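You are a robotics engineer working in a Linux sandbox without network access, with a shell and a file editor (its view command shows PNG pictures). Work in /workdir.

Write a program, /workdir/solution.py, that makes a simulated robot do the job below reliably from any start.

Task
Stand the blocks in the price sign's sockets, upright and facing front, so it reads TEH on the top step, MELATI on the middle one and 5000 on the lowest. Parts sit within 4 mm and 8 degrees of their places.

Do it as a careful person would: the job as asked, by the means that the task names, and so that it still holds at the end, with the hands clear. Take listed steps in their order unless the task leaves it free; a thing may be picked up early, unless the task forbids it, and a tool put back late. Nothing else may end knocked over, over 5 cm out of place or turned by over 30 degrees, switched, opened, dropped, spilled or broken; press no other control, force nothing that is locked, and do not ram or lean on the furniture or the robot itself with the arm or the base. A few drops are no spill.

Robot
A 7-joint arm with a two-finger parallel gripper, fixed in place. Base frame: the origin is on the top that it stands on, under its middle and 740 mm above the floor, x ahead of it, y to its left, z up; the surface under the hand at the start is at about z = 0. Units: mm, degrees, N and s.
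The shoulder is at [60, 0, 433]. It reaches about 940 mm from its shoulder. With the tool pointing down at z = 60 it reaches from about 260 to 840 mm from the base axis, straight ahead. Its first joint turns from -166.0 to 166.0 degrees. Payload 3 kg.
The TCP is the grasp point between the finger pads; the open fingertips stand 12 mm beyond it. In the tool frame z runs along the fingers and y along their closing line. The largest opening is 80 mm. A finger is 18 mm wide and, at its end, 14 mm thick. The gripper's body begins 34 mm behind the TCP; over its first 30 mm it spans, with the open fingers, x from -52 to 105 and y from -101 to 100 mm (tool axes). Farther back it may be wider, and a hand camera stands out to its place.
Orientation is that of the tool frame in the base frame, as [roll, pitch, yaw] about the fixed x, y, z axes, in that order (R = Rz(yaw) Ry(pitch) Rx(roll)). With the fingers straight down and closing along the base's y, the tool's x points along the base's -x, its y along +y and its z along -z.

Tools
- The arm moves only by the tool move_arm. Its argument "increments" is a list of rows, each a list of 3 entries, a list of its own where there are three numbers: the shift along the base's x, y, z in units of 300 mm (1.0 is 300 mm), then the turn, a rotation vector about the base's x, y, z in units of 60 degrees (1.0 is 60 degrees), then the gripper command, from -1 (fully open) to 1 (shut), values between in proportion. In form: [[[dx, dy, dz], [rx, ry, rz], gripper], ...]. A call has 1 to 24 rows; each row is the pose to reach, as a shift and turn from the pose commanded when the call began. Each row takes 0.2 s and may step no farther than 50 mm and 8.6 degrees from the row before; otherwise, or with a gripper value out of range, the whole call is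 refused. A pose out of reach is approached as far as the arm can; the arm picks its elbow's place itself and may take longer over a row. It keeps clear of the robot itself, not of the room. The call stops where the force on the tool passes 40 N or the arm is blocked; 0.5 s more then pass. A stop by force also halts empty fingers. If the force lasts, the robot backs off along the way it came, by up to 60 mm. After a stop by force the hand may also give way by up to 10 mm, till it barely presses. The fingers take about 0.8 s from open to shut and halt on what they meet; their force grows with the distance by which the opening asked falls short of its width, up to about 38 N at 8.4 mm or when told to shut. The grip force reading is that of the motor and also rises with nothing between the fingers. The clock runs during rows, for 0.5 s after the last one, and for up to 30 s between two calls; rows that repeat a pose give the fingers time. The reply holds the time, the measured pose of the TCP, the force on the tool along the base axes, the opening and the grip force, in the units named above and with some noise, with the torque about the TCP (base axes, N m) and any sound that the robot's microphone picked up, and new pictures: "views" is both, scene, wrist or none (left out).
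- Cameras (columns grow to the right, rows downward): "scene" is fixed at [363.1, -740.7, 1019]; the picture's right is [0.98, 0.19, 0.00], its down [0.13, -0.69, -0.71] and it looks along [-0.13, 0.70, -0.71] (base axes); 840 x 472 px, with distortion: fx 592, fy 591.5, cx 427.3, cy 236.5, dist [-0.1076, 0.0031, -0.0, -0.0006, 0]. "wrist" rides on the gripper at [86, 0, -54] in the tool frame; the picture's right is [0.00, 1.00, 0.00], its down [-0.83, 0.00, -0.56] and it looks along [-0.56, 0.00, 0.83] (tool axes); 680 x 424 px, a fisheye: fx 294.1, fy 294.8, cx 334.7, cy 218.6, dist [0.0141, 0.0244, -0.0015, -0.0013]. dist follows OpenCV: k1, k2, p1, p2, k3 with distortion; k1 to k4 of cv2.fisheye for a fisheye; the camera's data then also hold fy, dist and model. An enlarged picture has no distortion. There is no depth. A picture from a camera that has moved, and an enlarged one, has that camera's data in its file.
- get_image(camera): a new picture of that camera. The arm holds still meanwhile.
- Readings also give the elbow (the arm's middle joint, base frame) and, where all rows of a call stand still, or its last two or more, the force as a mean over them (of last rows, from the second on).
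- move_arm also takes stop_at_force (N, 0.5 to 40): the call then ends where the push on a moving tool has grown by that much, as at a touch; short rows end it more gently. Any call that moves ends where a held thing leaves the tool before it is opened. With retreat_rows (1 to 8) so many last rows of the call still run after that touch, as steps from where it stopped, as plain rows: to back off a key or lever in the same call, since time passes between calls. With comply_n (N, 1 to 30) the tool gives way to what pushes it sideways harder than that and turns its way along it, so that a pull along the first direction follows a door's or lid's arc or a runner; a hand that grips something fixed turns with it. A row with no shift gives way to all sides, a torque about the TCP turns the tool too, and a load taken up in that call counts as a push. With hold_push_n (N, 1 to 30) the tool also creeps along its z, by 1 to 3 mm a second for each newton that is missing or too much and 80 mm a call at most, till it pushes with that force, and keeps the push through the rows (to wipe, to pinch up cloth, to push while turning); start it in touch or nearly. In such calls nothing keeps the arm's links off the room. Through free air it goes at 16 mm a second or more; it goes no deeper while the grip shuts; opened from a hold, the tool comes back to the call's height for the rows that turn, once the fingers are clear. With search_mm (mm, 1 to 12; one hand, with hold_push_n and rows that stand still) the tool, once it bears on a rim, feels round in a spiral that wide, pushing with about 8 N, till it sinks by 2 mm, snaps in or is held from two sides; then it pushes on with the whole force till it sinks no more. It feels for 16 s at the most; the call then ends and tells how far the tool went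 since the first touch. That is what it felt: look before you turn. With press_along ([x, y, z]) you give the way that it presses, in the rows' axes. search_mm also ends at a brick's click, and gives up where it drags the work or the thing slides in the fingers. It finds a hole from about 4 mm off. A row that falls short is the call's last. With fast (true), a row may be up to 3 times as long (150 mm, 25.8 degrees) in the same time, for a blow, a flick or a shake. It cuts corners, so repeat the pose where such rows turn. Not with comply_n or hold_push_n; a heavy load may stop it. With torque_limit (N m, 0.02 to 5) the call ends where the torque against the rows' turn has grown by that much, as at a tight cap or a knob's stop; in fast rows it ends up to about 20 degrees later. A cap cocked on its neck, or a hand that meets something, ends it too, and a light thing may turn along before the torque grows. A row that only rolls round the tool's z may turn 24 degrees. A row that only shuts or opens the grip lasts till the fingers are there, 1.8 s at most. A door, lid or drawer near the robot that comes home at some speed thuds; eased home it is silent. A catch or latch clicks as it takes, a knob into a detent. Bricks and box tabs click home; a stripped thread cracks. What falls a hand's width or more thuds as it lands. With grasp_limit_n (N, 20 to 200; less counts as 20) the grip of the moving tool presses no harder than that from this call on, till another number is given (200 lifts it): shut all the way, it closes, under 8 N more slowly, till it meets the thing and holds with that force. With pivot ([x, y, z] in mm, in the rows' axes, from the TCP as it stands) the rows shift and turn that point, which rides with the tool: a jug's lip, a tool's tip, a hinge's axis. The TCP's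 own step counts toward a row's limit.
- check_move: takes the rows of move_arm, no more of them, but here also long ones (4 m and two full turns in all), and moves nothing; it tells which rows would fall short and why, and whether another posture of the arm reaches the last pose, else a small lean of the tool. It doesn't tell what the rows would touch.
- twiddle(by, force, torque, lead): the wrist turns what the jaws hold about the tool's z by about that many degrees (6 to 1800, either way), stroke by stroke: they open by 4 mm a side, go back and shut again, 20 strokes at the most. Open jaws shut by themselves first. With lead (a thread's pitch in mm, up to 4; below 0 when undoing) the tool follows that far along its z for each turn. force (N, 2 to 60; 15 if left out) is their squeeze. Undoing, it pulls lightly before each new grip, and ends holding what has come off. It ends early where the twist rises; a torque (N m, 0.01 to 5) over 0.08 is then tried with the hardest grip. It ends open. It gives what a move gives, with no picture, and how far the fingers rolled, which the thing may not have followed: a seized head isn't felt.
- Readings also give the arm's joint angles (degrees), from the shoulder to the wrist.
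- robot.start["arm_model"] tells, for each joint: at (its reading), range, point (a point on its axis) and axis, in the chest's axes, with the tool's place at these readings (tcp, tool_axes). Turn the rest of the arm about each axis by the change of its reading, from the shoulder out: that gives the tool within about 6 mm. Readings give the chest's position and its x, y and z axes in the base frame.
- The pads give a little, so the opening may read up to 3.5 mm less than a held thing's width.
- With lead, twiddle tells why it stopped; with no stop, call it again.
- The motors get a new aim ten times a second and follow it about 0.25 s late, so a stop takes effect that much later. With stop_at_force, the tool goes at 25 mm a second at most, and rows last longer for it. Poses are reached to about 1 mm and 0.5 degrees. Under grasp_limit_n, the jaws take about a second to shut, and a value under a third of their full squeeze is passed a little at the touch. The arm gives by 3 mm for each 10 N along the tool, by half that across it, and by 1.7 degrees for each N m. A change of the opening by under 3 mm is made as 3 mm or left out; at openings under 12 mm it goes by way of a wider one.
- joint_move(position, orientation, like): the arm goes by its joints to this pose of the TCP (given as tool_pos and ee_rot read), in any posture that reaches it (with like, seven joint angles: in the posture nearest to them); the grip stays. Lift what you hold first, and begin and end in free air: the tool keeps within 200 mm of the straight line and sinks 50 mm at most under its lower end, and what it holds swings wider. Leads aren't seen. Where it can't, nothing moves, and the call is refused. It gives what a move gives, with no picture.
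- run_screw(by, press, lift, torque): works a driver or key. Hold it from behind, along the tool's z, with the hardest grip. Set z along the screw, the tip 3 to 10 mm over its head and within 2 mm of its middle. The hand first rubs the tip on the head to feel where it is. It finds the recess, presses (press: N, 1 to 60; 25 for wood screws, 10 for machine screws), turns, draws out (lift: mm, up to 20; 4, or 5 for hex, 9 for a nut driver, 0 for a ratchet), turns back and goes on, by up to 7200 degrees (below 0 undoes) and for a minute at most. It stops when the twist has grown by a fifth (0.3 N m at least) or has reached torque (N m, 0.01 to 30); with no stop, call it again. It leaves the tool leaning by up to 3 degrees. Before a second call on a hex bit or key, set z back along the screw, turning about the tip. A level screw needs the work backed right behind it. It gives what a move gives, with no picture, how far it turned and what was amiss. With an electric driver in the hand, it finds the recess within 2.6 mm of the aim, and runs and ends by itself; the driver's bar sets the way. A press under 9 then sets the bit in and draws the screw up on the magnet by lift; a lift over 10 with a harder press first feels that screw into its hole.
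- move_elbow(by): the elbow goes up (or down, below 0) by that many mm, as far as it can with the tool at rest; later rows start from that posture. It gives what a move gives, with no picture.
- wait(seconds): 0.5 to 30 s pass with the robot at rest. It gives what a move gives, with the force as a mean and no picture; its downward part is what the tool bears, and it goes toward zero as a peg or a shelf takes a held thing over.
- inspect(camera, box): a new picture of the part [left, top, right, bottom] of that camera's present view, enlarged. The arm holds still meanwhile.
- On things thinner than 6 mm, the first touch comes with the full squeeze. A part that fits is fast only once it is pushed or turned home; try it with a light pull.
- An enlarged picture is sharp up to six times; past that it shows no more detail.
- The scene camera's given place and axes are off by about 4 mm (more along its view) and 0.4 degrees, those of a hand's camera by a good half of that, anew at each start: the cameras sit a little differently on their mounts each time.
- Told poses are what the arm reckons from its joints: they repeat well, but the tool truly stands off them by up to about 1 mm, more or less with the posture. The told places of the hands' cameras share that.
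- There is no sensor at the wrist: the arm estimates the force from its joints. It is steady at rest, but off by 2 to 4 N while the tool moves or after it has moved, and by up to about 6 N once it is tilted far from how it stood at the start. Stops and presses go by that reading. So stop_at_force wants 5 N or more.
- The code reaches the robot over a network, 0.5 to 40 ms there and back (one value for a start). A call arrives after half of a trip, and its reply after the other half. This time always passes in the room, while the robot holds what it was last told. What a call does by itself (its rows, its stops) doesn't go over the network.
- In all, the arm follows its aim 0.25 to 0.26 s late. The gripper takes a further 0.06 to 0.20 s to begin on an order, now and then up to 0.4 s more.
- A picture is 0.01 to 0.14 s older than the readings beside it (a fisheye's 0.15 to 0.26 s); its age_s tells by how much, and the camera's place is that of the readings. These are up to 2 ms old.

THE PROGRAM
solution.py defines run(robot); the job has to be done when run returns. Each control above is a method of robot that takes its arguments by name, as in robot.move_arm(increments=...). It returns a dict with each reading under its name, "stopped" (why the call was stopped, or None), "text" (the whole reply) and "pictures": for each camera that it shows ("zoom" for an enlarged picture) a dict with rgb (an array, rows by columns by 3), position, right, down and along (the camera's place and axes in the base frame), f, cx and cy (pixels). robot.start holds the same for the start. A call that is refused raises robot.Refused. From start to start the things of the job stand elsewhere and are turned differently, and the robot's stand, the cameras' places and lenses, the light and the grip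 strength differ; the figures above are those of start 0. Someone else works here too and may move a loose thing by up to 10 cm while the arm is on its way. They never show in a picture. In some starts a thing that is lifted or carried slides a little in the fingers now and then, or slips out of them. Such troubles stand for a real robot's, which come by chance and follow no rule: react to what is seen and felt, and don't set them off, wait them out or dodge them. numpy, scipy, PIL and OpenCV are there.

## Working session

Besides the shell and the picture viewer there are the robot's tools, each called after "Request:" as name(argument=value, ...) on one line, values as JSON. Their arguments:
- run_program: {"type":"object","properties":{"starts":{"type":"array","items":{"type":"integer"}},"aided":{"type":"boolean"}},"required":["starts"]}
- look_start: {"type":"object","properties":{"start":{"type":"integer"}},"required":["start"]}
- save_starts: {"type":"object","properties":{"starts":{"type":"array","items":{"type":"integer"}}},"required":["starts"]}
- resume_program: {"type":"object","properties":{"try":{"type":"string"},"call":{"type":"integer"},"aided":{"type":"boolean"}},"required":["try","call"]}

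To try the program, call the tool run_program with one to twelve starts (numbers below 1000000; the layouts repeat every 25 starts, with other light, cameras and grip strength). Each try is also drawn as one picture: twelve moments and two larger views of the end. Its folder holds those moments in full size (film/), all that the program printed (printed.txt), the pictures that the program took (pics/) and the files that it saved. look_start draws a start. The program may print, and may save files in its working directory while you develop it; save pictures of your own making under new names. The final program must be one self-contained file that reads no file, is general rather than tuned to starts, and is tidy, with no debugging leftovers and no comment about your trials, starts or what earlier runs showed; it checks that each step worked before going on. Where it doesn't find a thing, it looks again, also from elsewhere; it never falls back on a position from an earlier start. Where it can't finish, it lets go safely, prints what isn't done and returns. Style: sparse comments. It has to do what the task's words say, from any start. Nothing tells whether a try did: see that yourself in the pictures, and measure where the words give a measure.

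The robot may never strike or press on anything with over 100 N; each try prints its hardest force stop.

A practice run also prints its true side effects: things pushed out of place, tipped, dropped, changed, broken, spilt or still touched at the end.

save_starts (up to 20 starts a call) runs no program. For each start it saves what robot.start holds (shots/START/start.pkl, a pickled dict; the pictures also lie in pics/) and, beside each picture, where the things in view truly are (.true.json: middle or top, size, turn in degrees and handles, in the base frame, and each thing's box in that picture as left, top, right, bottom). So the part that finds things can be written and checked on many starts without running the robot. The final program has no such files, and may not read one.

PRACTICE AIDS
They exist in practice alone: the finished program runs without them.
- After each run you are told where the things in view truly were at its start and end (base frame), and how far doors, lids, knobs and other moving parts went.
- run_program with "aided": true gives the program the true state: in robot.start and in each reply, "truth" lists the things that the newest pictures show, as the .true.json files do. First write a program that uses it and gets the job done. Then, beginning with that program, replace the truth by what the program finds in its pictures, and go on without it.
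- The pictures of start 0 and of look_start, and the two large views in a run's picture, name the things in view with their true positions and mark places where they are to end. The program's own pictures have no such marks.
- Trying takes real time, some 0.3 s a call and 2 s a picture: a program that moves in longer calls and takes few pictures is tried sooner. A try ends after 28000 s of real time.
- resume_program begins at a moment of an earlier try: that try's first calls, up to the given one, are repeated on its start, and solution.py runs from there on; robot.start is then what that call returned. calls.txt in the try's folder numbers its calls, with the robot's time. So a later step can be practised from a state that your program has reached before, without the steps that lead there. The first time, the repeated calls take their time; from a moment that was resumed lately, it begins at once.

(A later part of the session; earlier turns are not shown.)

Request:
run_program(starts=[303,308,314,315,320,348])

```text
start 303: the program ran to its end; ended at 557 s after 274 calls; force stops 0; side effects: none; picture: runs/031_start303/film.png
truly, at the start (base frame, mm): stepped sign stand middle [279.0, 281.0, 45.0], turned -86.0 degrees; letter block middle [264.0, 31.0, 31.0], turned -86.0 degrees; letter block middle [264.0, 554.0, 31.0], turned -96.0 degrees; letter block middle [345.0, 95.0, 31.0], turned -86.0 degrees; letter block middle [355.0, 602.0, 31.0], turned -96.0 degrees; letter block middle [357.0, -79.0, 31.0], turned -86.0 degrees; letter block middle [277.0, 669.0, 31.0], turned -96.0 degrees; letter block middle [268.0, -27.0, 31.0], turned -86.0 degrees; letter block middle [343.0, 487.0, 31.0], turned -96.0 degrees; letter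 block middle [349.0, 37.0, 31.0], turned -86.0 degrees; number block middle [362.0, 660.0, 31.0], turned -96.0 degrees; number block middle [271.0, 611.0, 31.0], turned -96.0 degrees; number block middle [272.0, -85.0, 31.0], turned -86.0 degrees; number block middle [349.0, 544.0, 31.0], turned -96.0 degrees; blue letter tray middle [311.0, 5.0, 7.0], turned -86.0 degrees
truly, at the end (base frame, mm): stepped sign stand middle [279.0, 281.0, 45.0], turned -86.0 degrees; letter block middle [318.0, 321.0, 105.0], turned -87.0 degrees; letter block middle [267.0, 337.0, 73.0], turned -86.0 degrees; letter block middle [323.0, 245.0, 105.0], turned -86.0 degrees; letter block middle [265.0, 375.0, 73.0], turned -87.0 degrees; letter block middle [320.0, 284.0, 105.0], turned -87.0 degrees; letter block middle [269.0, 300.0, 73.0], turned -87.0 degrees; letter block middle [272.0, 262.0, 73.0], turned -87.0 degrees; letter block middle [274.0, 223.0, 73.0], turned -87.0 degrees; letter block middle [277.0, 186.0, 73.0], turned -86.0 degrees; number block middle [218.0, 334.0, 41.0], turned -87.0 degrees; number block middle [222.0, 259.0, 41.0], turned -86.0 degrees; number block middle [225.0, 221.0, 41.0], turned -86.0 degrees; number block middle [220.0, 296.0, 41.0], turned -87.0 degrees; teal letter tray middle [313.0, 577.0, 7.0], turned -96.0 degrees; blue letter tray middle [309.0, 5.0, 7.0], turned -87.0 degrees
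Looking again: a block didn't stay where it was put.
The sign reads TEH MELATI 5000.
real 938 s, cpu 94 s, 250 MB

start 308: the program ran to its end; ended at 608 s after 308 calls; force stops 0; side effects: none; picture: runs/031_start308/film.png
truly, at the start (base frame, mm): stepped sign stand middle [322.0, 288.0, 45.0], turned -97.0 degrees; letter block middle [255.0, 18.0, 31.0], turned -87.0 degrees; letter block middle [280.0, 541.0, 31.0], turned -70.0 degrees; letter block middle [337.0, 81.0, 31.0], turned -87.0 degrees; letter block middle [340.0, 625.0, 31.0], turned -70.0 degrees; letter block middle [346.0, -93.0, 31.0], turned -87.0 degrees; letter block middle [241.0, 650.0, 31.0], turned -70.0 degrees; letter block middle [258.0, -40.0, 31.0], turned -87.0 degrees; letter block middle [380.0, 516.0, 31.0], turned -70.0 degrees; letter block middle [340.0, 23.0, 31.0], turned -87.0 degrees; number block middle [320.0, 680.0, 31.0], turned -70.0 degrees; number block middle [260.0, 596.0, 31.0], turned -70.0 degrees; number block middle [261.0, -98.0, 31.0], turned -87.0 degrees; number block middle [360.0, 571.0, 31.0], turned -70.0 degrees; blue letter tray middle [302.0, -8.0, 7.0], turned -87.0 degrees
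truly, at the end (base frame, mm): stepped sign stand middle [322.0, 288.0, 45.0], turned -97.0 degrees; letter block middle [368.0, 321.0, 105.0], turned -97.0 degrees; letter block middle [321.0, 346.0, 73.0], turned -97.0 degrees; letter block middle [359.0, 245.0, 105.0], turned -97.0 degrees; letter block middle [325.0, 384.0, 73.0], turned -97.0 degrees; letter block middle [364.0, 283.0, 105.0], turned -97.0 degrees; letter block middle [316.0, 308.0, 73.0], turned -97.0 degrees; letter block middle [311.0, 271.0, 73.0], turned -97.0 degrees; letter block middle [307.0, 233.0, 73.0], turned -97.0 degrees; letter block middle [302.0, 195.0, 73.0], turned -97.0 degrees; number block middle [271.0, 351.0, 41.0], turned -97.0 degrees; number block middle [267.0, 314.0, 41.0], turned -97.0 degrees; number block middle [258.0, 239.0, 41.0], turned -97.0 degrees; number block middle [262.0, 276.0, 41.0], turned -97.0 degrees; teal letter tray middle [313.0, 584.0, 7.0], turned -70.0 degrees; blue letter tray middle [302.0, -8.0, 7.0], turned -87.0 degrees
Looking again: the block has slipped out of the fingers.
Looking again: a block didn't stay where it was put.
The sign reads TEH MELATI 5000.
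real 1007 s, cpu 105 s, 288 MB

start 314: the program ran to its end; ended at 527 s after 279 calls; force stops 0; side effects: none; picture: runs/031_start314/film.png
truly, at the start (base frame, mm): stepped sign stand middle [302.0, 187.0, 45.0], turned -95.0 degrees; letter block middle [254.0, -75.0, 31.0], turned -87.0 degrees; letter block middle [255.0, 473.0, 31.0], turned -101.0 degrees; letter block middle [335.0, -12.0, 31.0], turned -87.0 degrees; letter block middle [350.0, 515.0, 31.0], turned -101.0 degrees; letter block middle [346.0, -185.0, 31.0], turned -87.0 degrees; letter block middle [277.0, 587.0, 31.0], turned -101.0 degrees; letter block middle [257.0, -132.0, 31.0], turned -87.0 degrees; letter block middle [328.0, 401.0, 31.0], turned -101.0 degrees; letter block middle [339.0, -70.0, 31.0], turned -87.0 degrees; number block middle [360.0, 572.0, 31.0], turned -101.0 degrees; number block middle [266.0, 530.0, 31.0], turned -101.0 degrees; number block middle [261.0, -190.0, 31.0], turned -87.0 degrees; number block middle [339.0, 458.0, 31.0], turned -101.0 degrees; blue letter tray middle [300.0, -101.0, 7.0], turned -87.0 degrees
truly, at the end (base frame, mm): stepped sign stand middle [302.0, 187.0, 45.0], turned -95.0 degrees; letter block middle [347.0, 220.0, 105.0], turned -95.0 degrees; letter block middle [300.0, 244.0, 73.0], turned -95.0 degrees; letter block middle [340.0, 145.0, 105.0], turned -95.0 degrees; letter block middle [303.0, 282.0, 73.0], turned -95.0 degrees; letter block middle [344.0, 183.0, 105.0], turned -96.0 degrees; letter block middle [296.0, 207.0, 73.0], turned -95.0 degrees; letter block middle [293.0, 169.0, 73.0], turned -96.0 degrees; letter block middle [289.0, 131.0, 73.0], turned -96.0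 degrees; letter block middle [285.0, 93.0, 73.0], turned -96.0 degrees; number block middle [251.0, 249.0, 41.0], turned -95.0 degrees; number block middle [243.0, 173.0, 41.0], turned -95.0 degrees; number block middle [240.0, 135.0, 41.0], turned -95.0 degrees; number block middle [247.0, 211.0, 41.0], turned -95.0 degrees; teal letter tray middle [304.0, 494.0, 7.0], turned -101.0 degrees; blue letter tray middle [299.0, -101.0, 7.0], turned -87.0 degrees
The sign reads TEH MELATI 5000.
real 882 s, cpu 65 s, 255 MB

start 315: the program ran to its end; ended at 610 s after 294 calls; force stops 0; side effects: none; picture: runs/031_start315/film.png
truly, at the start (base frame, mm): stepped sign stand middle [257.0, 289.0, 45.0], turned -92.0 degrees; letter block middle [250.0, 44.0, 31.0], turned -90.0 degrees; letter block middle [246.0, 578.0, 31.0], turned -99.0 degrees; letter block middle [335.0, 102.0, 31.0], turned -90.0 degrees; letter block middle [339.0, 622.0, 31.0], turned -99.0 degrees; letter block middle [335.0, -72.0, 31.0], turned -90.0 degrees; letter block middle [264.0, 693.0, 31.0], turned -99.0 degrees; letter block middle [250.0, -14.0, 31.0], turned -90.0 degrees; letter block middle [320.0, 507.0, 31.0], turned -99.0 degrees; letter block middle [335.0, 44.0, 31.0], turned -90.0 degrees; number block middle [348.0, 679.0, 31.0], turned -99.0 degrees; number block middle [255.0, 635.0, 31.0], turned -99.0 degrees; number block middle [250.0, -72.0, 31.0], turned -90.0 degrees; number block middle [329.0, 564.0, 31.0], turned -99.0 degrees; teal letter tray middle [295.0, 599.0, 7.0], turned -99.0 degrees
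truly, at the end (base frame, mm): stepped sign stand middle [257.0, 289.0, 45.0], turned -92.0 degrees; letter block middle [301.0, 326.0, 105.0], turned -92.0 degrees; letter block middle [251.0, 346.0, 73.0], turned -92.0 degrees; letter block middle [298.0, 249.0, 105.0], turned -92.0 degrees; letter block middle [252.0, 384.0, 73.0], turned -92.0 degrees; letter block middle [299.0, 287.0, 105.0], turned -92.0 degrees; letter block middle [249.0, 308.0, 73.0], turned -92.0 degrees; letter block middle [248.0, 270.0, 73.0], turned -92.0 degrees; letter block middle [247.0, 232.0, 73.0], turned -92.0 degrees; letter block middle [246.0, 195.0, 73.0], turned -92.0 degrees; number block middle [201.0, 348.0, 41.0], turned -92.0 degrees; number block middle [199.0, 272.0, 41.0], turned -92.0 degrees; number block middle [197.0, 234.0, 41.0], turned -92.0 degrees; number block middle [200.0, 309.0, 41.0], turned -92.0 degrees; teal letter tray middle [295.0, 599.0, 7.0], turned -99.0 degrees; blue letter tray middle [295.0, 15.0, 7.0], turned -90.0 degrees
The sign reads TEH MELATI 5000.
real 1064 s, cpu 113 s, 305 MB

start 320: the program ran to its end; ended at 683 s after 327 calls; force stops 0; side effects: none; picture: runs/031_start320/film.png
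truly, at the start (base frame, mm): stepped sign stand middle [391.0, 30.0, 45.0], turned -137.0 degrees; letter block middle [203.0, -135.0, 31.0], turned -131.0 degrees; letter block middle [587.0, 226.0, 31.0], turned -143.0 degrees; letter block middle [306.0, -146.0, 31.0], turned -131.0 degrees; letter block middle [685.0, 193.0, 31.0], turned -143.0 degrees; letter block middle [193.0, -278.0, 31.0], turned -131.0 degrees; letter block middle [680.0, 296.0, 31.0], turned -143.0 degrees; letter block middle [166.0, -179.0, 31.0], turned -131.0 degrees; letter block middle [592.0, 123.0, 31.0], turned -143.0 degrees; letter block middle [268.0, -190.0, 31.0], turned -131.0 degrees; number block middle [731.0, 228.0, 31.0], turned -143.0 degrees; number block middle [634.0, 261.0, 31.0], turned -143.0 degrees; number block middle [128.0, -223.0, 31.0], turned -131.0 degrees; number block middle [639.0, 158.0, 31.0], turned -143.0 degrees; teal letter tray middle [638.0, 207.0, 7.0], turned -143.0 degrees
truly, at the end (base frame, mm): stepped sign stand middle [391.0, 30.0, 45.0], turned -137.0 degrees; letter block middle [448.0, 26.0, 105.0], turned -137.0 degrees; letter block middle [427.0, 75.0, 73.0], turned -137.0 degrees; letter block middle [393.0, -26.0, 105.0], turned -137.0 degrees; letter block middle [455.0, 101.0, 73.0], turned -137.0 degrees; letter block middle [419.0, 0.0, 105.0], turned -137.0 degrees; letter block middle [399.0, 49.0, 73.0], turned -137.0 degrees; letter block middle [372.0, 23.0, 73.0], turned -137.0 degrees; letter block middle [344.0, -3.0, 73.0], turned -137.0 degrees; letter block middle [317.0, -29.0, 73.0], turned -137.0 degrees; number block middle [394.0, 112.0, 41.0], turned -137.0 degrees; number block middle [337.0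, 60.0, 41.0], turned -137.0 degrees; number block middle [309.0, 33.0, 41.0], turned -137.0 degrees; number block middle [366.0, 85.0, 41.0], turned -137.0 degrees; teal letter tray middle [638.0, 207.0, 7.0], turned -143.0 degrees; blue letter tray middle [219.0, -186.0, 7.0], turned -131.0 degrees
Looking again: the block has slipped out of the fingers.
The sign reads TEH MELATI 5000.
real 1124 s, cpu 104 s, 264 MB

start 348: the program ran to its end; ended at 545 s after 270 calls; force stops 0; side effects: none; picture: runs/031_start348/film.png
truly, at the start (base frame, mm): stepped sign stand middle [306.0, -98.0, 45.0], turned -91.0 degrees; letter block middle [245.0, -373.0, 31.0], turned -83.0 degrees; letter block middle [275.0, 175.0, 31.0], turned -87.0 degrees; letter block middle [323.0, -306.0, 31.0], turned -83.0 degrees; letter block middle [358.0, 237.0, 31.0], turned -87.0 degrees; letter block middle [343.0, -478.0, 31.0], turned -83.0 degrees; letter block middle [270.0, 291.0, 31.0], turned -87.0 degrees; letter block middle [252.0, -431.0, 31.0], turned -83.0 degrees; letter block middle [363.0, 121.0, 31.0], turned -87.0 degrees; letter block middle [330.0, -363.0, 31.0], turned -83.0 degrees; number block middle [355.0, 295.0, 31.0], turned -87.0 degrees; number block middle [273.0, 233.0, 31.0], turned -87.0 degrees; number block middle [259.0, -488.0, 31.0], turned -83.0 degrees; number block middle [360.0, 179.0, 31.0], turned -87.0 degrees; blue letter tray middle [294.0, -397.0, 7.0], turned -83.0 degrees
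truly, at the end (base frame, mm): stepped sign stand middle [306.0, -98.0, 45.0], turned -91.0 degrees; letter block middle [297.0, -155.0, 73.0], turned -91.0 degrees; letter block middle [347.0, -98.0, 105.0], turned -91.0 degrees; letter block middle [347.0, -137.0, 105.0], turned -91.0 degrees; letter block middle [299.0, -3.0, 73.0], turned -91.0 degrees; letter block middle [299.0, -41.0, 73.0], turned -91.0 degrees; letter block middle [298.0, -79.0, 73.0], turned -90.0 degrees; letter block middle [298.0, -117.0, 73.0], turned -91.0 degrees; letter block middle [349.0, -61.0, 105.0], turned -91.0 degrees; letter block middle [297.0, -192.0, 73.0], turned -91.0 degrees; number block middle [249.0, -40.0, 41.0], turned -91.0 degrees; number block middle [248.0, -79.0, 41.0], turned -91.0 degrees; number block middle [248.0, -117.0, 41.0], turned -91.0 degrees; number block middle [246.0, -154.0, 41.0], turned -91.0 degrees; blue letter tray middle [294.0, -397.0, 7.0], turned -83.0 degrees; teal letter tray middle [316.0, 206.0, 7.0], turned -87.0 degrees
The sign reads TEH MELATI 5000.
real 956 s, cpu 82 s, 258 MB
```

```bash
cd /workdir; grep -c . /tmp/mc1.txt; grep BAD /tmp/mc1.txt | head -30; python3 dev/sum.py 031_start303 031_start308; wc -l parts/*; cat dev/build.sh
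```

```text
80
39 BAD L24 E [ 410. -312.   66.] r468 st [37. -7.] up [ 0. -1.  0.] long [-1.  -0.2] 112s [] E I
===== 031_start303 refused 2 looks 9 surveys 3
[32]   held True vs picked [-1.4 -0.4 -0.2 -0.  -1.2  0. ] ev [0.94, 1.0, 0.92]
[34]   held True vs picked [-1.5 -0.4 -0.2 -0.  -1.2  0. ] ev [1.0, 1.0, 1.0]
[81]   held True vs picked [-2.7 -0.3  1.6 -0.   0.1 -0. ] ev [0.96, 0.99, 0.98]
[85] let_go block off [ 0.6 -1.   5.3 -0.4  0.1 -0.2] force [0.4, -3.3, 2.7] press True
[134]   held True vs picked [-2.2 -0.7  0.8 -0.   1.5 -0. ] ev [0.93, 0.98, 0.88]
[174]   refit I True [ 2.6 -2.2 -8.9 -2.2 -0.5  0.7] ev [0.99, 0.99, 0.96]
[201]   held False vs picked [-1.8 -0.1 -0.2  0.  -3.4 -0. ] ev [0.89, 0.91, 0.95]
[203]   held False vs picked [-2.5 -0.2  0.7 -0.  -0.3 -0. ] ev [0.92, 0.9, 0.96]
[207]   held True vs picked [-2.  -0.7  0.3 -0.  -0.3 -0. ] ev [0.92, 0.95, 0.97]
[212]   refit T False [0. 0. 0. 0. 0. 0.] ev [0.88, 0.63, 0.58]
   after [187] pick t=390 T [265.  28.  31.] cost 110 x [0. 0. 8.] tilt 10 play 16 q [  54.   18.  -55.  155. -150.  -2
Looking again: a block didn't stay where it was put.
[232]   refit E True [ 0.   3.8  0.   0.   0.  -0.2] ev [0.99, 1.0, 0.97]
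The sign reads TEH MELATI 5000.
real 938 s, cpu 94 s, 250 MB
least evidence refit/stand/held [0.58, 0.73, 0.61]
===== 031_start308 refused 4 looks 14 surveys 4
[77]   held True vs picked [ 1.2  0.3  0.1  0.   2.2 -0. ] ev [0.94, 0.95, 0.88]
   after [131] pick t=278 A [258. -41.  31.] cost 121 y [ 6.  0. 15.] tilt 20 play 16 q [ -42.   12.    2.  156. -149. 
Looking again: the block has slipped out of the fingers.
[175]   held True vs picked [-2.3  0.2 -0.3  0.   2.5 -0. ] ev [0.91, 0.84, 0.8]
[177]   held True vs picked [-2.   0.2 -0.2  0.   2.5 -0. ] ev [0.96, 0.98, 0.96]
[234]   refit T False [0. 0. 0. 0. 0. 0.] ev [0.91, 0.66, 0.61]
   after [213] pick t=442 T [256.  18.  31.] cost 106 x [0. 0. 8.] tilt 10 play 16 q [  56.   17.  -59.  157. -150.  -2
Looking again: a block didn't stay where it was put.
The sign reads TEH MELATI 5000.
real 1007 s, cpu 105 s, 288 MB
least evidence refit/stand/held [0.61, 0.73, 0.29]
  127 parts/a_geometry.py
  166 parts/b_kinematics.py
  310 parts/c_vision.py
  287 parts/d_scene.py
  160 parts/e_arm.py
  203 parts/f_plan.py
  352 parts/g_job.py
 1605 total
#!/bin/sh
cd /workdir
if [ "$1" = final ]; then cat parts/*.py > solution.py; else cat parts/*.py dev/trace.py $1 dev/log.py > solution.py; fi
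python3 -m py_compile solution.py && python3 -m pyflakes solution.py 2>/dev/null | head
```

```bash
cd /workdir; cat parts/a*.py parts/b*.py parts/c*.py
```

```text
"""Sets the letter and number blocks into the sockets of the stepped price sign."""
import functools
import itertools

import cv2
import numpy as np
from scipy.sparse.csgraph import dijkstra
from scipy.spatial.transform import Rotation

# Frames of blocks and stand: x in reading direction, y to the back, z up. Units: mm, degrees.
ROWS = ("5000", "MELATI", "TEH")  # lowest step first: the palm overhangs the steps above
BLOCK = np.array([15.0, 8.0, 27.0])  # half sizes
SOCKET_DEPTH = 12.0
SOCKET_PITCH = 38.0
STEP_LENGTH, STEP_DEPTH, STEP_TOPS = 250.0, 50.0, (26.0, 58.0, 90.0)
TRAY, TRAY_FLOOR, TRAY_RIM = np.array([120.0, 82.5]), 4.0, 13.0
SOCKETS = [(glyph, row, np.array([(i - (len(word) - 1) / 2) * SOCKET_PITCH,
                                  STEP_DEPTH * row - 58.0, STEP_TOPS[row]]))
           for row, word in enumerate(ROWS) for i, glyph in enumerate(word)]
UP = np.array([0.0, 0.0, 1.0])
CORNERS = np.array(list(itertools.product((-1.0, 1.0), repeat=3)))


class Trouble(Exception):
    """A step didn't work; look again and try anew."""


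# ---------------------------------------------------------------- geometry

def rot(axis, degrees):
    angle = np.radians(np.asarray(degrees, float))
    i, j = (axis + 1) % 3, (axis + 2) % 3
    R = np.zeros(angle.shape + (3, 3))
    R[..., axis, axis] = 1
    R[..., i, i] = R[..., j, j] = np.cos(angle)
    R[..., j, i] = np.sin(angle)
    R[..., i, j] = -np.sin(angle)
    return R


def frame(R=np.eye(3), p=(0, 0, 0)):
    R, p = np.asarray(R, float), np.asarray(p, float)
    T = np.zeros(np.broadcast_shapes(R.shape[:-2], p.shape[:-1]) + (4, 4))
    T[..., :3, :3], T[..., :3, 3], T[..., 3, 3] = R, p, 1
    return T


def inv(T):
    return np.linalg.inv(T)


def apply(T, points):
    return points @ np.swapaxes(T[..., :3, :3], -1, -2) + T[..., None, :3, 3]


def unit(v):
    return v / np.maximum(np.linalg.norm(v, axis=-1, keepdims=True), 1e-9)


def shifted(T, by):
    return frame(T[..., :3, :3], T[..., :3, 3] + by)


def nudged(T, change):
    """T shifted by change[:3] and turned about its own origin by the rotation vector change[3:]."""
    turn = Rotation.from_rotvec(change[..., 3:], degrees=True).as_matrix()
    return frame(turn @ T[..., :3, :3], T[..., :3, 3] + change[..., :3])


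def difference(A, B):
    """The change that nudges B to A."""
    turn = Rotation.from_matrix(A[:3, :3] @ B[:3, :3].T).as_rotvec(degrees=True)
    return np.r_[A[:3, 3] - B[:3, 3], turn]


def distance(A, B):
    return np.linalg.norm(A[..., :3, 3] - B[..., :3, 3], axis=-1)


def angle_between(a, b):
    return np.degrees(np.arccos(np.clip((unit(a) * unit(b)).sum(-1), -1, 1)))


def heading(v):
    return np.degrees(np.arctan2(v[1], v[0]))


def pointing_down(yaw, tilt=0.0, lean=0.0):
    return rot(2, yaw) @ rot(1, 180.0 + np.asarray(tilt)) @ rot(0, lean)


def box(low, high, T=np.eye(4)):
    low, high = np.array(low, float), np.array(high, float)
    return T @ frame(p=(low + high) / 2), np.abs(high - low) / 2


def stack(boxes):
    return (np.array([T for T, _ in boxes]).reshape(-1, 4, 4),
            np.array([half for _, half in boxes]).reshape(-1, 3))


def point_gap(points, T, half):
    local = np.einsum("...ij,...i->...j", T[..., :3, :3], points - T[..., :3, 3])
    over = np.abs(local) - half
    return np.linalg.norm(np.maximum(over, 0), axis=-1) + np.minimum(over.max(-1), 0)


def box_gap(TA, half_a, TB, half_b):
    """Gap between pairs of boxes along their best separating axis."""
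    A, B = TA[:, :3, :3].transpose(0, 2, 1), TB[:, :3, :3].transpose(0, 2, 1)
    axes = np.concatenate([A, B, np.cross(A[:, :, None], B[:, None]).reshape(-1, 9, 3)], 1)
    length = np.linalg.norm(axes, axis=-1)
    gap = (np.abs(axes @ (TA[:, :3, 3] - TB[:, :3, 3])[..., None])
           - np.abs(axes @ TA[:, :3, :3]) @ half_a[..., None]
           - np.abs(axes @ TB[:, :3, :3]) @ half_b[..., None])[..., 0]
    return np.where(length > 0.05, gap / np.maximum(length, 0.05), -np.inf).max(1)


def stand_boxes(T):
    return [box([-STEP_LENGTH / 2, STEP_DEPTH * (row - 1.5), 0],
                [STEP_LENGTH / 2, STEP_DEPTH * (row - 0.5), STEP_TOPS[row]], T) for row in range(3)]


def seat(stand, socket):
    """Pose of a block that stands in this socket."""
    return stand @ frame(p=SOCKETS[socket][2] + (BLOCK[2] - SOCKET_DEPTH) * UP)


# ---------------------------------------------------------------- the robot's body

SHOULDER = np.array([60.0, 0.0, 433.0])
UPPER_ARM = np.array([82.5, 0.0, 316.0])
FOREARM = np.array([-82.5, 0.0, 384.0])
WRIST_TO_TCP = np.array([-88.0, 0.0, 207.0])
JOINT_RANGE = np.array([[-160, 160], [-95, 95], [-160, 160], [42, 171], [-160, 160], [-29, 125], [-204, 114]])
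SMOOTH_STEP = np.array([40, 25, 40, 25, 25, 25, 10])
PLATE = box([-204, -136, 0], [144, 216, 100])
POLE = box([-210, 130, 100], [-126, 214, 1500])
TRUNK = box([-60, -90, 100], [150, 90, 500])
TABLE = box([-2000, -2000, -100], [2000, 2000, 0])
BODY_RADII = np.array([32, 68, 62, 60, 60, 60, 60, 60, 60])
ARM_RADII = np.array([62, 62, 62, 60, 50, 35, 35, 50, 50, 48, 45])
OPEN = 80.0


def hand_boxes(opening):
    boxes = []
    for side in (1, -1):
        inner = side * opening / 2
        boxes += [box([-9, inner, -12], [9, inner + side * 14, 12]),
                  box([-11, inner + side * 2, -34], [11, inner + side * 27, -12])]
    return boxes + [box([-23, -101, -60], [23, 101, -34]), box([-32, -103, -112], [32, 103, -60]),
                    box([-52, -17, -82], [-28, 17, -45]), box([30, -7, -100], [90, 7, -68]),
                    box([-12, -13, -23], [12, 13, 0], frame(rot(1, -34), [86, 0, -54])),
                    box([-55, -104, -150], [55, 104, -112])]


def forward(q):
    """Tool pose, and the centres of balls that cover the trunk and the outer arm."""
    R1 = rot(2, q[..., 0])
    R3 = R1 @ rot(1, q[..., 1]) @ rot(2, q[..., 2])
    R5 = R3 @ rot(1, q[..., 3]) @ rot(2, q[..., 4])
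    R6 = R5 @ rot(1, q[..., 5])
    elbow = SHOULDER + R3 @ UPPER_ARM
    wrist = elbow + R3 @ rot(1, q[..., 3]) @ FOREARM
    body = np.stack([SHOULDER + R @ np.array(v, float) for R, v in (
        (rot(2, 0 * q[..., 0]), [50, 0, -248]), (R1, [0, 0, -290]), (R1, [0, 0, -215]), (R1, [0, 0, -140]),
        (R1, [0, -40, -70]), (R1, [0, -65, 0]), (R1, [0, 65, 0]), (R3, [0, 0, 100]), (R3, [0, 0, 190]))], -2)
    arm = np.stack([origin + R @ np.array(v, float) for origin, R, v in (
        (elbow, R3, [0, 55, 0]), (elbow, R3, [0, -55, 0]), (wrist, R5, [0, 0, -300]), (wrist, R5, [0, 0, -220]),
        (wrist, R5, [0, 45, -160]), (wrist, R5, [0, 80, -110]), (wrist, R5, [0, 90, -60]), (wrist, R5, [0, 75, 0]),
        (wrist, R5, [0, 0, 0]), (wrist, R6, [-88, 0, -35]), (wrist, R6, [-88, 0, 40]))], -2)
    return frame(R6 @ rot(2, q[..., 6]), wrist + R6 @ WRIST_TO_TCP), body, arm


def postures(T):
    """Joint angles that reach T, for a sweep of the last joint."""
    q7 = np.arange(JOINT_RANGE[6, 0], JOINT_RANGE[6, 1], 3.0)
    R6 = T[:3, :3] @ rot(2, -q7)
    reach = T[:3, 3] - R6 @ WRIST_TO_TCP - SHOULDER
    reach6 = np.einsum("nij,ni->nj", R6, reach)
    a, b = np.linalg.norm(UPPER_ARM), np.linalg.norm(FOREARM)
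    straight = angle_between(UPPER_ARM, FOREARM)
    with np.errstate(invalid="ignore"):
        q4 = straight + np.degrees(np.arccos(((reach ** 2).sum(1) - a * a - b * b) / (2 * a * b)))
        reach4 = rot(1, -q4) @ UPPER_ARM + FOREARM
        spread = np.arccos(reach4[:, 2] / np.hypot(reach6[:, 0], reach6[:, 2]))
    found = []
    for wrist, shoulder in itertools.product((1, -1), repeat=2):
        q6 = (np.degrees(wrist * spread - np.arctan2(reach6[:, 0], reach6[:, 2])) + 180) % 360 - 180
        reach5 = np.einsum("nij,nj->ni", rot(1, q6), reach6)
        q5 = (heading(reach4.T) - heading(reach5.T) + 180) % 360 - 180
        R3 = shoulder * R6 @ rot(1, -q6) @ rot(2, -q5) @ rot(1, -q4)
        q2 = shoulder * np.degrees(np.arccos(np.clip(shoulder * R3[:, 2, 2], -1, 1)))
        found.append(np.c_[heading(R3[:, :2, 2].T), q2, heading([-R3[:, 2, 0], R3[:, 2, 1]]), q4, q5, q6, q7])
    q = np.vstack(found)
    return q[((q >= JOINT_RANGE[:, 0]) & (q <= JOINT_RANGE[:, 1])).all(1)]


def awkwardness(q):
    room = np.minimum(q - JOINT_RANGE[:, 0], JOINT_RANGE[:, 1] - q)
    return (3 * np.maximum(10 - room, 0).sum(-1) + 0.3 * np.abs(q[..., 2]) + 0.3 * np.abs(q[..., 4])
            + np.maximum(-q[..., 1] - 20, 0))


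class Space:
    """Obstacles as boxes, and ways among them for the hand with what it holds."""

    FAR = 30.0

    def __init__(self, obstacles, opening, held=None):
        self.obstacles = stack(obstacles)
        self.hand = stack(hand_boxes(opening) + ([] if held is None else [(held, BLOCK)]))

    def hand_gap(self, T):
        parts, halves = T[:, None] @ self.hand[0], self.hand[1]
        rough = point_gap(parts[:, :, None, :3, 3], *self.obstacles) - np.linalg.norm(halves, axis=1)[:, None]
        i, j, k = np.nonzero(rough < self.FAR)
        gap = np.full(len(T), self.FAR)
        np.minimum.at(gap, i, box_gap(parts[i, j], halves[j], self.obstacles[0][k], self.obstacles[1][k]))
        return gap

    def arm_gap(self, q):
        T, body, arm = forward(q)
        room = point_gap(arm[:, :, None], *self.obstacles).min(2) - ARM_RADII - 10
        hand = point_gap(body[:, :, None], (T[:, None] @ self.hand[0])[:, None], self.hand[1]).min(2) - BODY_RADII
        own = np.linalg.norm(body[:, :, None] - arm[:, None, 4:], axis=-1) - BODY_RADII[:, None] - ARM_RADII[4:]
        return np.minimum.reduce([room.min(1), hand.min(1) - 25, own.min((1, 2)) - 22, arm[:, 0, 2] - 380])

    def posture(self, poses, near):
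        """Cost and joint angles at the first pose from which the arm gets smoothly through the others."""
        q = cost = None
        for T in poses[::-1]:
            later, later_cost, q = q, cost, postures(T)
            gap = self.arm_gap(q)
            q, gap = q[gap > 3], gap[gap > 3]
            if not len(q):
                return np.inf, None
            cost = awkwardness(q) + 2 * np.maximum(25 - gap, 0)
            if later is not None:
                step = np.abs(q[:, None] - later)
                onward = np.where((step < SMOOTH_STEP).all(-1), later_cost + 2 * step[..., 6], np.inf)
                cost = np.maximum(cost, onward.min(1))
        cost += 0.25 * np.linalg.norm(q - near, axis=1)
        return cost.min(), q[cost.argmin()] if np.isfinite(cost.min()) else None

    def hop_is_clear(self, a, b, margin):
        q = np.linspace(a, b, int(np.abs(b - a).max() / 2.5) + 3)
        T = forward(q)[0]
        p = T[:, :3, 3]
        astray = np.linalg.norm(p - np.linspace(p[0], p[-1], len(p)), axis=1).max()
        if astray > 150 or p[:, 2].min() < min(p[0, 2], p[-1, 2]) - 35:
            return False
        if angle_between(T[:, :3, 2], -UP).max() > angle_between(T[[0, -1], :3, 2], -UP).max() + 25:
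            return False
        gap = np.minimum(self.hand_gap(T), self.arm_gap(q))
        need = np.minimum(gap[0] - 4 + 0.1 * distance(T, T[0]), gap[-1] - 4 + 0.1 * distance(T, T[-1]))
        return bool((gap >= np.minimum(need, margin)).all())

    def route(self, a, b, margin, visited=()):
        """Postures to go through from a to b, found lazily in a graph of raised and of visited postures."""
        if self.hop_is_clear(a, b, margin):
            return [b]
        nodes = [a, b, *visited]
        for share, rise, radius in itertools.product((0, 0.25, 0.5, 0.75, 1), (25, 70, 150), (0, 340, 420)):
            q = a + share * (b - a)
            T = forward(q)[0]
            radial = (T[:3, 3] - SHOULDER) * [1, 1, 0]
            level = np.interp(share, [0, 1], forward(np.array([a, b]))[0][:, 2, 3])
            T = shifted(T, (level + rise - T[2, 3]) * UP + (radius > 0) * (radius * unit(radial) - radial))
            options = postures(T)
            gap = np.minimum(self.arm_gap(options), self.hand_gap(T[None]))
            cost = np.where(gap > 12, np.linalg.norm(options - q, axis=1) + 5 * np.maximum(20 - gap, 0), np.inf)
            if np.isfinite(cost).any():
                nodes += [options[i] for i in {cost.argmin(), (cost + 10 * awkwardness(options)).argmin()}]
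        nodes = np.array(nodes)
        length = np.linalg.norm(nodes[:, None] - nodes, axis=-1) + 20
        checked = set()
        while True:
            way = [1]
            before = dijkstra(length, indices=0, return_predecessors=True)[1]
            while way[0] > 0:
                way.insert(0, before[way[0]])
            if way[0] < 0:
                return None
            for i, j in zip(way, way[1:]):
                if (i, j) not in checked and not self.hop_is_clear(nodes[i], nodes[j], margin):
                    length[i, j] = 0
                    break
                checked.add((i, j))
            else:
                return list(nodes[way[1:]])


# ---------------------------------------------------------------- pictures

# Materials by log(R/G) and log(B/G), counted from the table's own values, and their spread.
MATERIALS = {"table": (0.0, 0.0, 0.06), "white": (-0.09, 0.12, 0.07), "yellow": (0.1, -0.85, 0.2),
             "stand": (0.205, -0.16, 0.04), "teal": (-0.78, 0.19, 0.15), "blue": (-0.46, 0.52, 0.13),
             "cloth": (-0.58, -0.11, 0.1)}
SHEEN = np.array([-0.1, 0.21], np.float32)  # the stand's varnish shifts its tint by up to this, either way
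WOOD_FROM_GREY = np.array([0.12, -0.22])
GRADES = 32  # per spread, in the bytes that tell how far a pixel is off a material


def chroma(rgb):
    smooth = cv2.GaussianBlur(rgb.astype(np.float32), (0, 0), 0.9) + 4
    return np.log(smooth[..., [0, 2]] / smooth[..., 1:2])


def grade(tints, material):
    *centre, spread = MATERIALS[material]
    off = tints - np.float32(centre)
    if material == "stand":
        off -= np.clip(off @ SHEEN / (SHEEN @ SHEEN), -1, 1)[..., None] * SHEEN
    return cv2.convertScaleAbs(np.hypot(off[..., 0], off[..., 1]), alpha=GRADES / spread)


def table_tint(picture, palm):
    """The table's tint in this camera, sought from that of the gripper's grey palm."""
    view, tints = View(picture, np.eye(4), 0, []), chroma(picture["rgb"])
    tint = np.median(tints[view.cover([palm], -2) & view.valid], axis=0) + WOOD_FROM_GREY
    for radius in (0.08, 0.06, 0.05, 0.05):
        near = np.linalg.norm(tints - tint, axis=-1) < radius
        tint = np.median(tints[near], axis=0) if near.any() else tint
    return tint


def told_pose(picture):
    axes = np.array([picture["right"], picture["down"], picture["along"]]).T
    return frame(Rotation.from_matrix(axes).as_matrix(), picture["position"])


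def disc(radius):
    return cv2.getStructuringElement(cv2.MORPH_ELLIPSE, (2 * int(radius) + 1,) * 2)


def sample(image, pixels):
    return cv2.remap(image.astype(np.float32), pixels.astype(np.float32), None, cv2.INTER_LINEAR,
                     borderMode=cv2.BORDER_REPLICATE)


def hidden(points, eye, boxes, margin=0.0):
    """Whether one of the boxes stands between each point and the eye."""
    blocked = np.zeros(points.shape[:-1], bool)
    for T, half in boxes:
        start = (eye - T[:3, 3]) @ T[:3, :3]
        way = (points - eye) @ T[:3, :3] + 1e-9
        a, b = (-half - margin - start) / way, (half + margin - start) / way
        blocked |= np.maximum(np.minimum(a, b).max(-1), 0) < np.minimum(np.maximum(a, b).min(-1), 1)
    return blocked


class View:
    """A picture of the hand camera, with its geometry and the material of each pixel."""

    def __init__(self, picture, reseat, tint, hand):
        self.told, self.pose = told_pose(picture), told_pose(picture) @ reseat
        self.f = np.array([picture["f"], picture.get("fy", picture["f"])])
        self.centre = np.array([picture["cx"], picture["cy"]])
        self.lens = np.r_[picture["dist"][::-1], 1] if picture.get("model") == "fisheye" else None
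        self.rgb = picture["rgb"]
        self.shade = np.log(cv2.GaussianBlur(self.rgb.sum(-1, dtype=np.float32), (0, 0), 0.7) + 30).astype(np.float16)
        tints = chroma(self.rgb) - tint
        self.offness = {material: grade(tints, material) for material in MATERIALS}
        self.best = np.min(list(self.offness.values()), axis=0).clip(0, int(2.5 * GRADES))
        grid = np.meshgrid(*[np.linspace(1, size - 2, size // 3) for size in self.rgb.shape[1::-1]])
        self.sights = (self.rays(np.dstack(grid)) @ self.pose[:3, :3]).astype(np.float32)
        self.valid = (cv2.erode(self.rgb.max(-1), disc(2)) > 8) & ~self.cover(hand, 2)

    @property
    def eye(self):
        return self.pose[:3, 3]

    @property
    def reseat(self):
        return inv(self.told) @ self.pose

    def project(self, points):
        p = (points - self.eye) @ self.pose[:3, :3]
        if self.lens is None:
            return p[..., :2] / np.maximum(p[..., 2:], 1.0) * self.f + self.centre
        radius = np.hypot(p[..., :1], p[..., 1:2]) + 1e-9
        angle = np.minimum(np.arctan2(radius, p[..., 2:]), 1.45)
        return p[..., :2] * (angle * np.polyval(self.lens, angle ** 2) / radius) * self.f + self.centre

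    def rays(self, pixels):
        p = (pixels - self.centre) / self.f
        if self.lens is not None:
            angles = np.linspace(0, 1.45, 300)
            radius = np.linalg.norm(p, axis=-1, keepdims=True)
            p = unit(p) * np.tan(np.interp(radius, angles * np.polyval(self.lens, angles ** 2), angles))
        return unit(np.concatenate([p, np.ones_like(p[..., :1])], -1) @ self.pose[:3, :3].T)

    def at_height(self, pixels, z):
        rays = self.rays(pixels)
        return self.eye + rays * ((z - self.eye[2]) / np.minimum(rays[..., 2], -0.05))[..., None]

    def locate(self, points):
        """Index of the pixel in which each point shows, and whether that pixel counts."""
        pixels = np.rint(self.project(points)).astype(int)
        inside = np.clip(pixels, 0, np.array(self.valid.shape[::-1]) - 1)
        index = inside[..., 1], inside[..., 0]
        return index, self.valid[index] & (inside == pixels).all(-1)

    def shows(self, points, mask=None):
        index, counts = self.locate(points)
        return counts if mask is None else counts & mask[index]

    def mask(self, material):
        return (self.offness[material] <= self.best) & self.valid

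    def probe(self, points, material):
        """For each point: whether it shows, how like this material it is there, and how bright."""
        index, counts = self.locate(points)
        best, offness = self.best[index] / GRADES, self.offness[material][index] / GRADES
        return counts, np.exp((best ** 2 - np.maximum(offness, best) ** 2) / 4), self.shade[index].astype(float)

    def cover(self, boxes, margin):
        """Mask of the pixels that these boxes take up."""
        covered = hidden(self.eye + 2000 * self.sights @ self.pose[:3, :3].T, self.eye, boxes, margin)
        return cv2.resize(covered.astype(np.uint8), self.rgb.shape[1::-1]) > 0


# ---------------------------------------------------------------- fitting shapes to pictures

class Shape:
    """Points along the convex edges of a prism, with the normals of the two faces that meet there."""

    def __init__(self, profile, length, spacing, rounding, solids, gloss=0.0):
        self.rounding, self.solids = rounding, solids
        self.gloss = gloss  # a face seen at a lower cosine than this mirrors its surroundings
        corners = np.array([[0, y, z] for y, z in profile], float)
        sides = np.roll(corners, -1, 0) - corners
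        x = np.array([1.0, 0, 0])
        normals = unit(np.cross(sides, x))
        edges = [(corner + end * length / 2 * x, side, normal, end * x)
                 for corner, side, normal in zip(corners, sides, normals) for end in (-1, 1)]
        edges += [(corner - length / 2 * x, length * x, before, normal)
                  for corner, before, normal in zip(corners, np.roll(normals, 1, 0), normals)
                  if np.cross(before, normal)[0] > 0]
        samples = []
        for start, way, first, second in edges:
            count = 3 * max(1, round(np.linalg.norm(way) / spacing / 3))
            samples += [(start + (i + 0.7) / (count + 0.4) * way, unit(way), first, second) for i in range(count)]
        self.samples = np.array(samples).transpose(1, 0, 2)

    def outline(self, T, eye, coarse=False):
        """Edge points, their outward directions across the line of sight, how many faces show at each,
        and whether one of these may have lost its colour."""
        points, tangents, first, second = self.samples[:, 1::3] if coarse else self.samples
        rays = unit(apply(inv(T), eye[None]) - points)
        cosines = np.array([(rays * first).sum(-1), (rays * second).sum(-1)])
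        faces, glossy = (cosines > 0.03).sum(0), ((cosines > 0.03) & (cosines < self.gloss)).any(0)
        bulge = first + second
        across = unit(np.cross(tangents, rays))
        across *= np.sign((across * bulge).sum(-1, keepdims=True) + 1e-9)
        points = points + self.rounding * (np.where(faces[..., None] == 1, across, unit(bulge)) - bulge)
        return apply(T, points), across @ np.swapaxes(T[..., :3, :3], -1, -2), faces, glossy


def slab(low, high, spacing, rounding, gloss=0.0):
    profile = [(low[1], low[2]), (high[1], low[2]), (high[1], high[2]), (low[1], high[2])]
    return Shape(profile, high[0] - low[0], spacing, rounding, [box(low, high)], gloss)


STAIRS = [(-1.5 * STEP_DEPTH, 0), (1.5 * STEP_DEPTH, 0)] + [
    (STEP_DEPTH * (row - back), STEP_TOPS[row]) for row in (2, 1, 0) for back in (0.5, 1.5)]
STAND_SHAPE = Shape(STAIRS, STEP_LENGTH, 8, 0, stand_boxes(np.eye(4)))
TRAY_SHAPE = slab([*-TRAY, TRAY_RIM - 3], [*TRAY, TRAY_RIM - 1], 8, 0)
BLOCK_SHAPE = slab(-BLOCK, BLOCK, 3, 0.6)
# The same for things that are known to be there and are seen from close by.
CLOSE_STAND = Shape(STAIRS, STEP_LENGTH, 8, 0, stand_boxes(np.eye(4)), gloss=0.3)
CLOSE_BLOCK = slab(-BLOCK, BLOCK, 3, 0.6, gloss=0.55)


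def edge_offsets(view, shape, T, material, others, reach):
    """How far the picture's edges lie from those of the model: points, directions, offsets, weights."""
    points, across, faces, glossy = shape.outline(T, view.eye)
    keep = (faces > 0) & view.shows(points) & ~hidden(points, view.eye, others, 0.7)
    keep &= ~hidden(points, view.eye, [(T @ part, half) for part, half in shape.solids], -1.0)
    points, across, faces, glossy = points[keep], across[keep], faces[keep], glossy[keep]
    pixel = np.linalg.norm(points - view.eye, axis=1) / view.f[0]
    if not keep.any():
        return points, across, pixel, pixel
    step = np.maximum(reach, 2 * pixel) / 14
    ticks = np.arange(-20, 21)
    track = view.project(points[:, None] + (step[:, None] * ticks)[..., None] * across[:, None])
    colour = np.log(sample(view.rgb, track) + 12)
    slope = np.linalg.norm(colour[:, 8:-4] - colour[:, 4:-8], axis=-1)
    likeness = np.exp(-(sample(view.offness[material], track) / GRADES) ** 2 / 8)
    inner, outer = likeness[:, :-12], likeness[:, 12:]
    gate = np.where(faces[:, None] == 1, inner * np.clip(0.15 + 2.5 * (inner - outer), 0, 1), 0.5 * inner * outer)
    peaks = (slope >= np.roll(slope, 1, 1)) & (slope >= np.roll(slope, -1, 1))
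    peaks[:, [0, -1]] = False
    merit = peaks * np.maximum(gate, 0.4 * glossy[:, None]) * np.sqrt(slope) * np.exp(-(ticks[6:-6] / 14) ** 2)
    i, k = np.arange(len(points)), np.clip(merit.argmax(1), 1, 27)
    before, at, after = slope[i, k - 1], slope[i, k], slope[i, k + 1]
    offset = (k - 14 + np.clip(0.5 * (after - before) / (2 * at - before - after + 1e-6), -1, 1)) * step
    return points, across, offset, np.minimum(merit[i, k] / 0.2, 1) ** 2 / (0.3 + pixel ** 2)


def fit(views, shape, T, material, others, spread, reaches=(4, 3, 2, 1.5, 1.2), mount=np.zeros(6)):
    """Moves T till the model's edges lie on those in the pictures. spread is how far it may move
    along and about its own axes; mount is the same for the camera's seat on the hand."""
    start, prior = T, 1 / np.maximum(np.r_[spread, mount], 1e-4) ** 2
    for reach in reaches:
        rows, offsets, weights = [], [], []
        for view in views:
            points, across, offset, weight = edge_offsets(view, shape, T, material, others, reach)
            rows.append(np.hstack([sign * part @ F[:3, :3] for sign, F in ((1, T), (-1, view.pose))
                                   for part in (across, np.radians(np.cross(points - F[:3, 3], across)))]))
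            offsets.append(offset)
            weights.append(weight)
        J, offset, weight = np.vstack(rows), np.concatenate(offsets), np.concatenate(weights) / 4
        moved = np.r_[difference(inv(start) @ T, np.eye(4)), difference(views[0].reseat, np.eye(4)) * (mount > 0)]
        change = np.zeros(12)
        for scale in (1, 0.5, 0.3, 0.25):
            w = weight / (1 + ((offset - J @ change) / (scale * reach)) ** 2) ** 2
            change = np.linalg.solve((J.T * w) @ J + np.diag(prior), (J.T * w) @ offset - prior * moved)
        T = T @ nudged(np.eye(4), change[:6])
        if mount.any():
            for view in views:
                view.pose = view.pose @ nudged(np.eye(4), change[6:])
    return T


def evidence(views, shape, T, material, others, width):
    """How much of the shape's outline at T shows in the pictures, from 0 to 1, across each of its three axes."""
    found = sought = 1e-6
    for view in views:
        points, across, faces, glossy = shape.outline(T, view.eye, coarse=T.ndim > 2)
        span = np.linalg.norm(points[..., :1, :] - view.eye, axis=-1, keepdims=True)
        reach = np.maximum(width, 1.3 * span / view.f[0]) * across
        counts, (inner, outer), shades = view.probe(np.array([points - reach, points + reach]), material)
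        weight = counts.all(0) * np.array([0, 1, 0.4])[faces] * ~hidden(points, view.eye, others)
        weight = weight[..., None] * (across @ T[..., :3, :3]) ** 2 * np.minimum(view.f[0] / span, 2)
        step = np.abs(shades[0] - shades[1])
        rim = np.minimum(np.maximum(inner - outer, 0) + 2 * step, 1)
        crease = outer * np.minimum(0.4 + 5 * step, 1)
        contrast = np.minimum(np.abs(inner - outer) + 4 * step, 0.9)
        shown = np.maximum(inner * np.where(faces == 1, rim, crease), glossy * contrast)
        found += (weight * shown[..., None]).sum(-2)
        sought += weight.sum(-2)
    doubt = 0.02 * points.shape[-2]
    overall = found.sum(-1, keepdims=True) / (sought.sum(-1, keepdims=True) + doubt)
    return (found + doubt * overall) / (sought + doubt)


def anneal(score, poses, spread, width, rounds=6, count=300):
    """Random search about the best of these poses, with shrinking steps along their own axes."""
    random = np.random.default_rng(0)
    for scale in np.geomspace(1, 0.25, rounds):
        best = poses[np.argsort(-score(poses, width * scale))[:count // 15]]
        steps = random.normal(size=(count, 6)) * spread * scale * random.uniform(0.2, 1, (count, 1))
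        poses = np.concatenate([best, best[random.integers(len(best), size=count)] @ nudged(np.eye(4), steps)])
    return poses[score(poses, width * scale).argmax()]


# ---------------------------------------------------------------- reading glyphs

GLYPH_MIDDLE = 7.0
STROKES = {"T": [[-9, 11, 9, 11], [0, 11, 0, -11]], "L": [[-7, 11, -7, -11, 8, -11]], "I": [[0, 11, 0, -11]],
           "E": [[8, 10, -7, 10, -7, -10, 8, -10], [-7, 0, 6, 0]], "A": [[-8, -9, 0, 9, 8, -9], [-5, -4, 5, -4]],
           "H": [[-7, 9, -7, -9], [7, 9, 7, -9], [-7, 0, 7, 0]], "M": [[-8, -8, -8, 8, -6, 8, 0, -8, 6, 8, 8, 8, 8, -8]],
           "5": [[6, 11, -5, 11, -6, 1, -2, 3, 3, 3, 7, -1, 7, -7, 3, -11, -3, -11, -7, -7]],
           "0": [[-2, 11, 2, 11, 6, 7, 7, 0, 6, -7, 2, -11, -2, -11, -6, -7, -7, 0, -6, 7, -2, 11]]}
FLIPS = frame(np.array([np.eye(3), rot(1, 180), rot(2, 180), rot(0, 180)]))


def material_of(glyph):
    return "yellow" if glyph.isdigit() else "white"


def template(glyph):
    image = np.zeros((57, 49), np.float32)
    for stroke in STROKES[glyph]:
        cv2.polylines(image, [np.reshape(stroke, (-1, 2)).astype(np.int32) * [2, -2] + [24, 28]], False, 1.0, 7)
    return cv2.GaussianBlur(image, (0, 0), 1.5)


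def front_points(T):
    x, z = np.meshgrid(np.linspace(-14, 14, 57), GLYPH_MIDDLE + np.linspace(17, -17, 69))
    return apply(T, np.stack([x, np.full_like(x, -BLOCK[1]), z], -1))


def front_detail(view, T, others):
    """Pixels per mm in which the front of a block at T shows; 0 where it is hidden or turned away."""
    way, probes = view.eye - T[:3, 3], front_points(T)[6:-6:4, 6:-6:4]
    shown = view.shows(probes) & ~hidden(probes, view.eye, others)
    facing = -unit(way) @ T[:3, 1]
    return facing * view.f[0] / np.linalg.norm(way) if facing > 0.3 and shown.mean() > 0.9 else 0


def read_front(view, T, material, others):
    """Match and glyph on the front of a block at T: 0 for a blank face, -1 where it doesn't show well."""
    if front_detail(view, T, others) < 0.5:
        return -1, None
    ink = -np.log(sample(view.rgb, view.project(front_points(T)))[..., 1] + 10)
    if ink[6:-6, 6:-6].std() < 0.1:
        return 0, None
    return max((cv2.matchTemplate(ink, template(glyph), cv2.TM_CCOEFF_NORMED).max(), glyph)
               for glyph in STROKES if material_of(glyph) == material)
```

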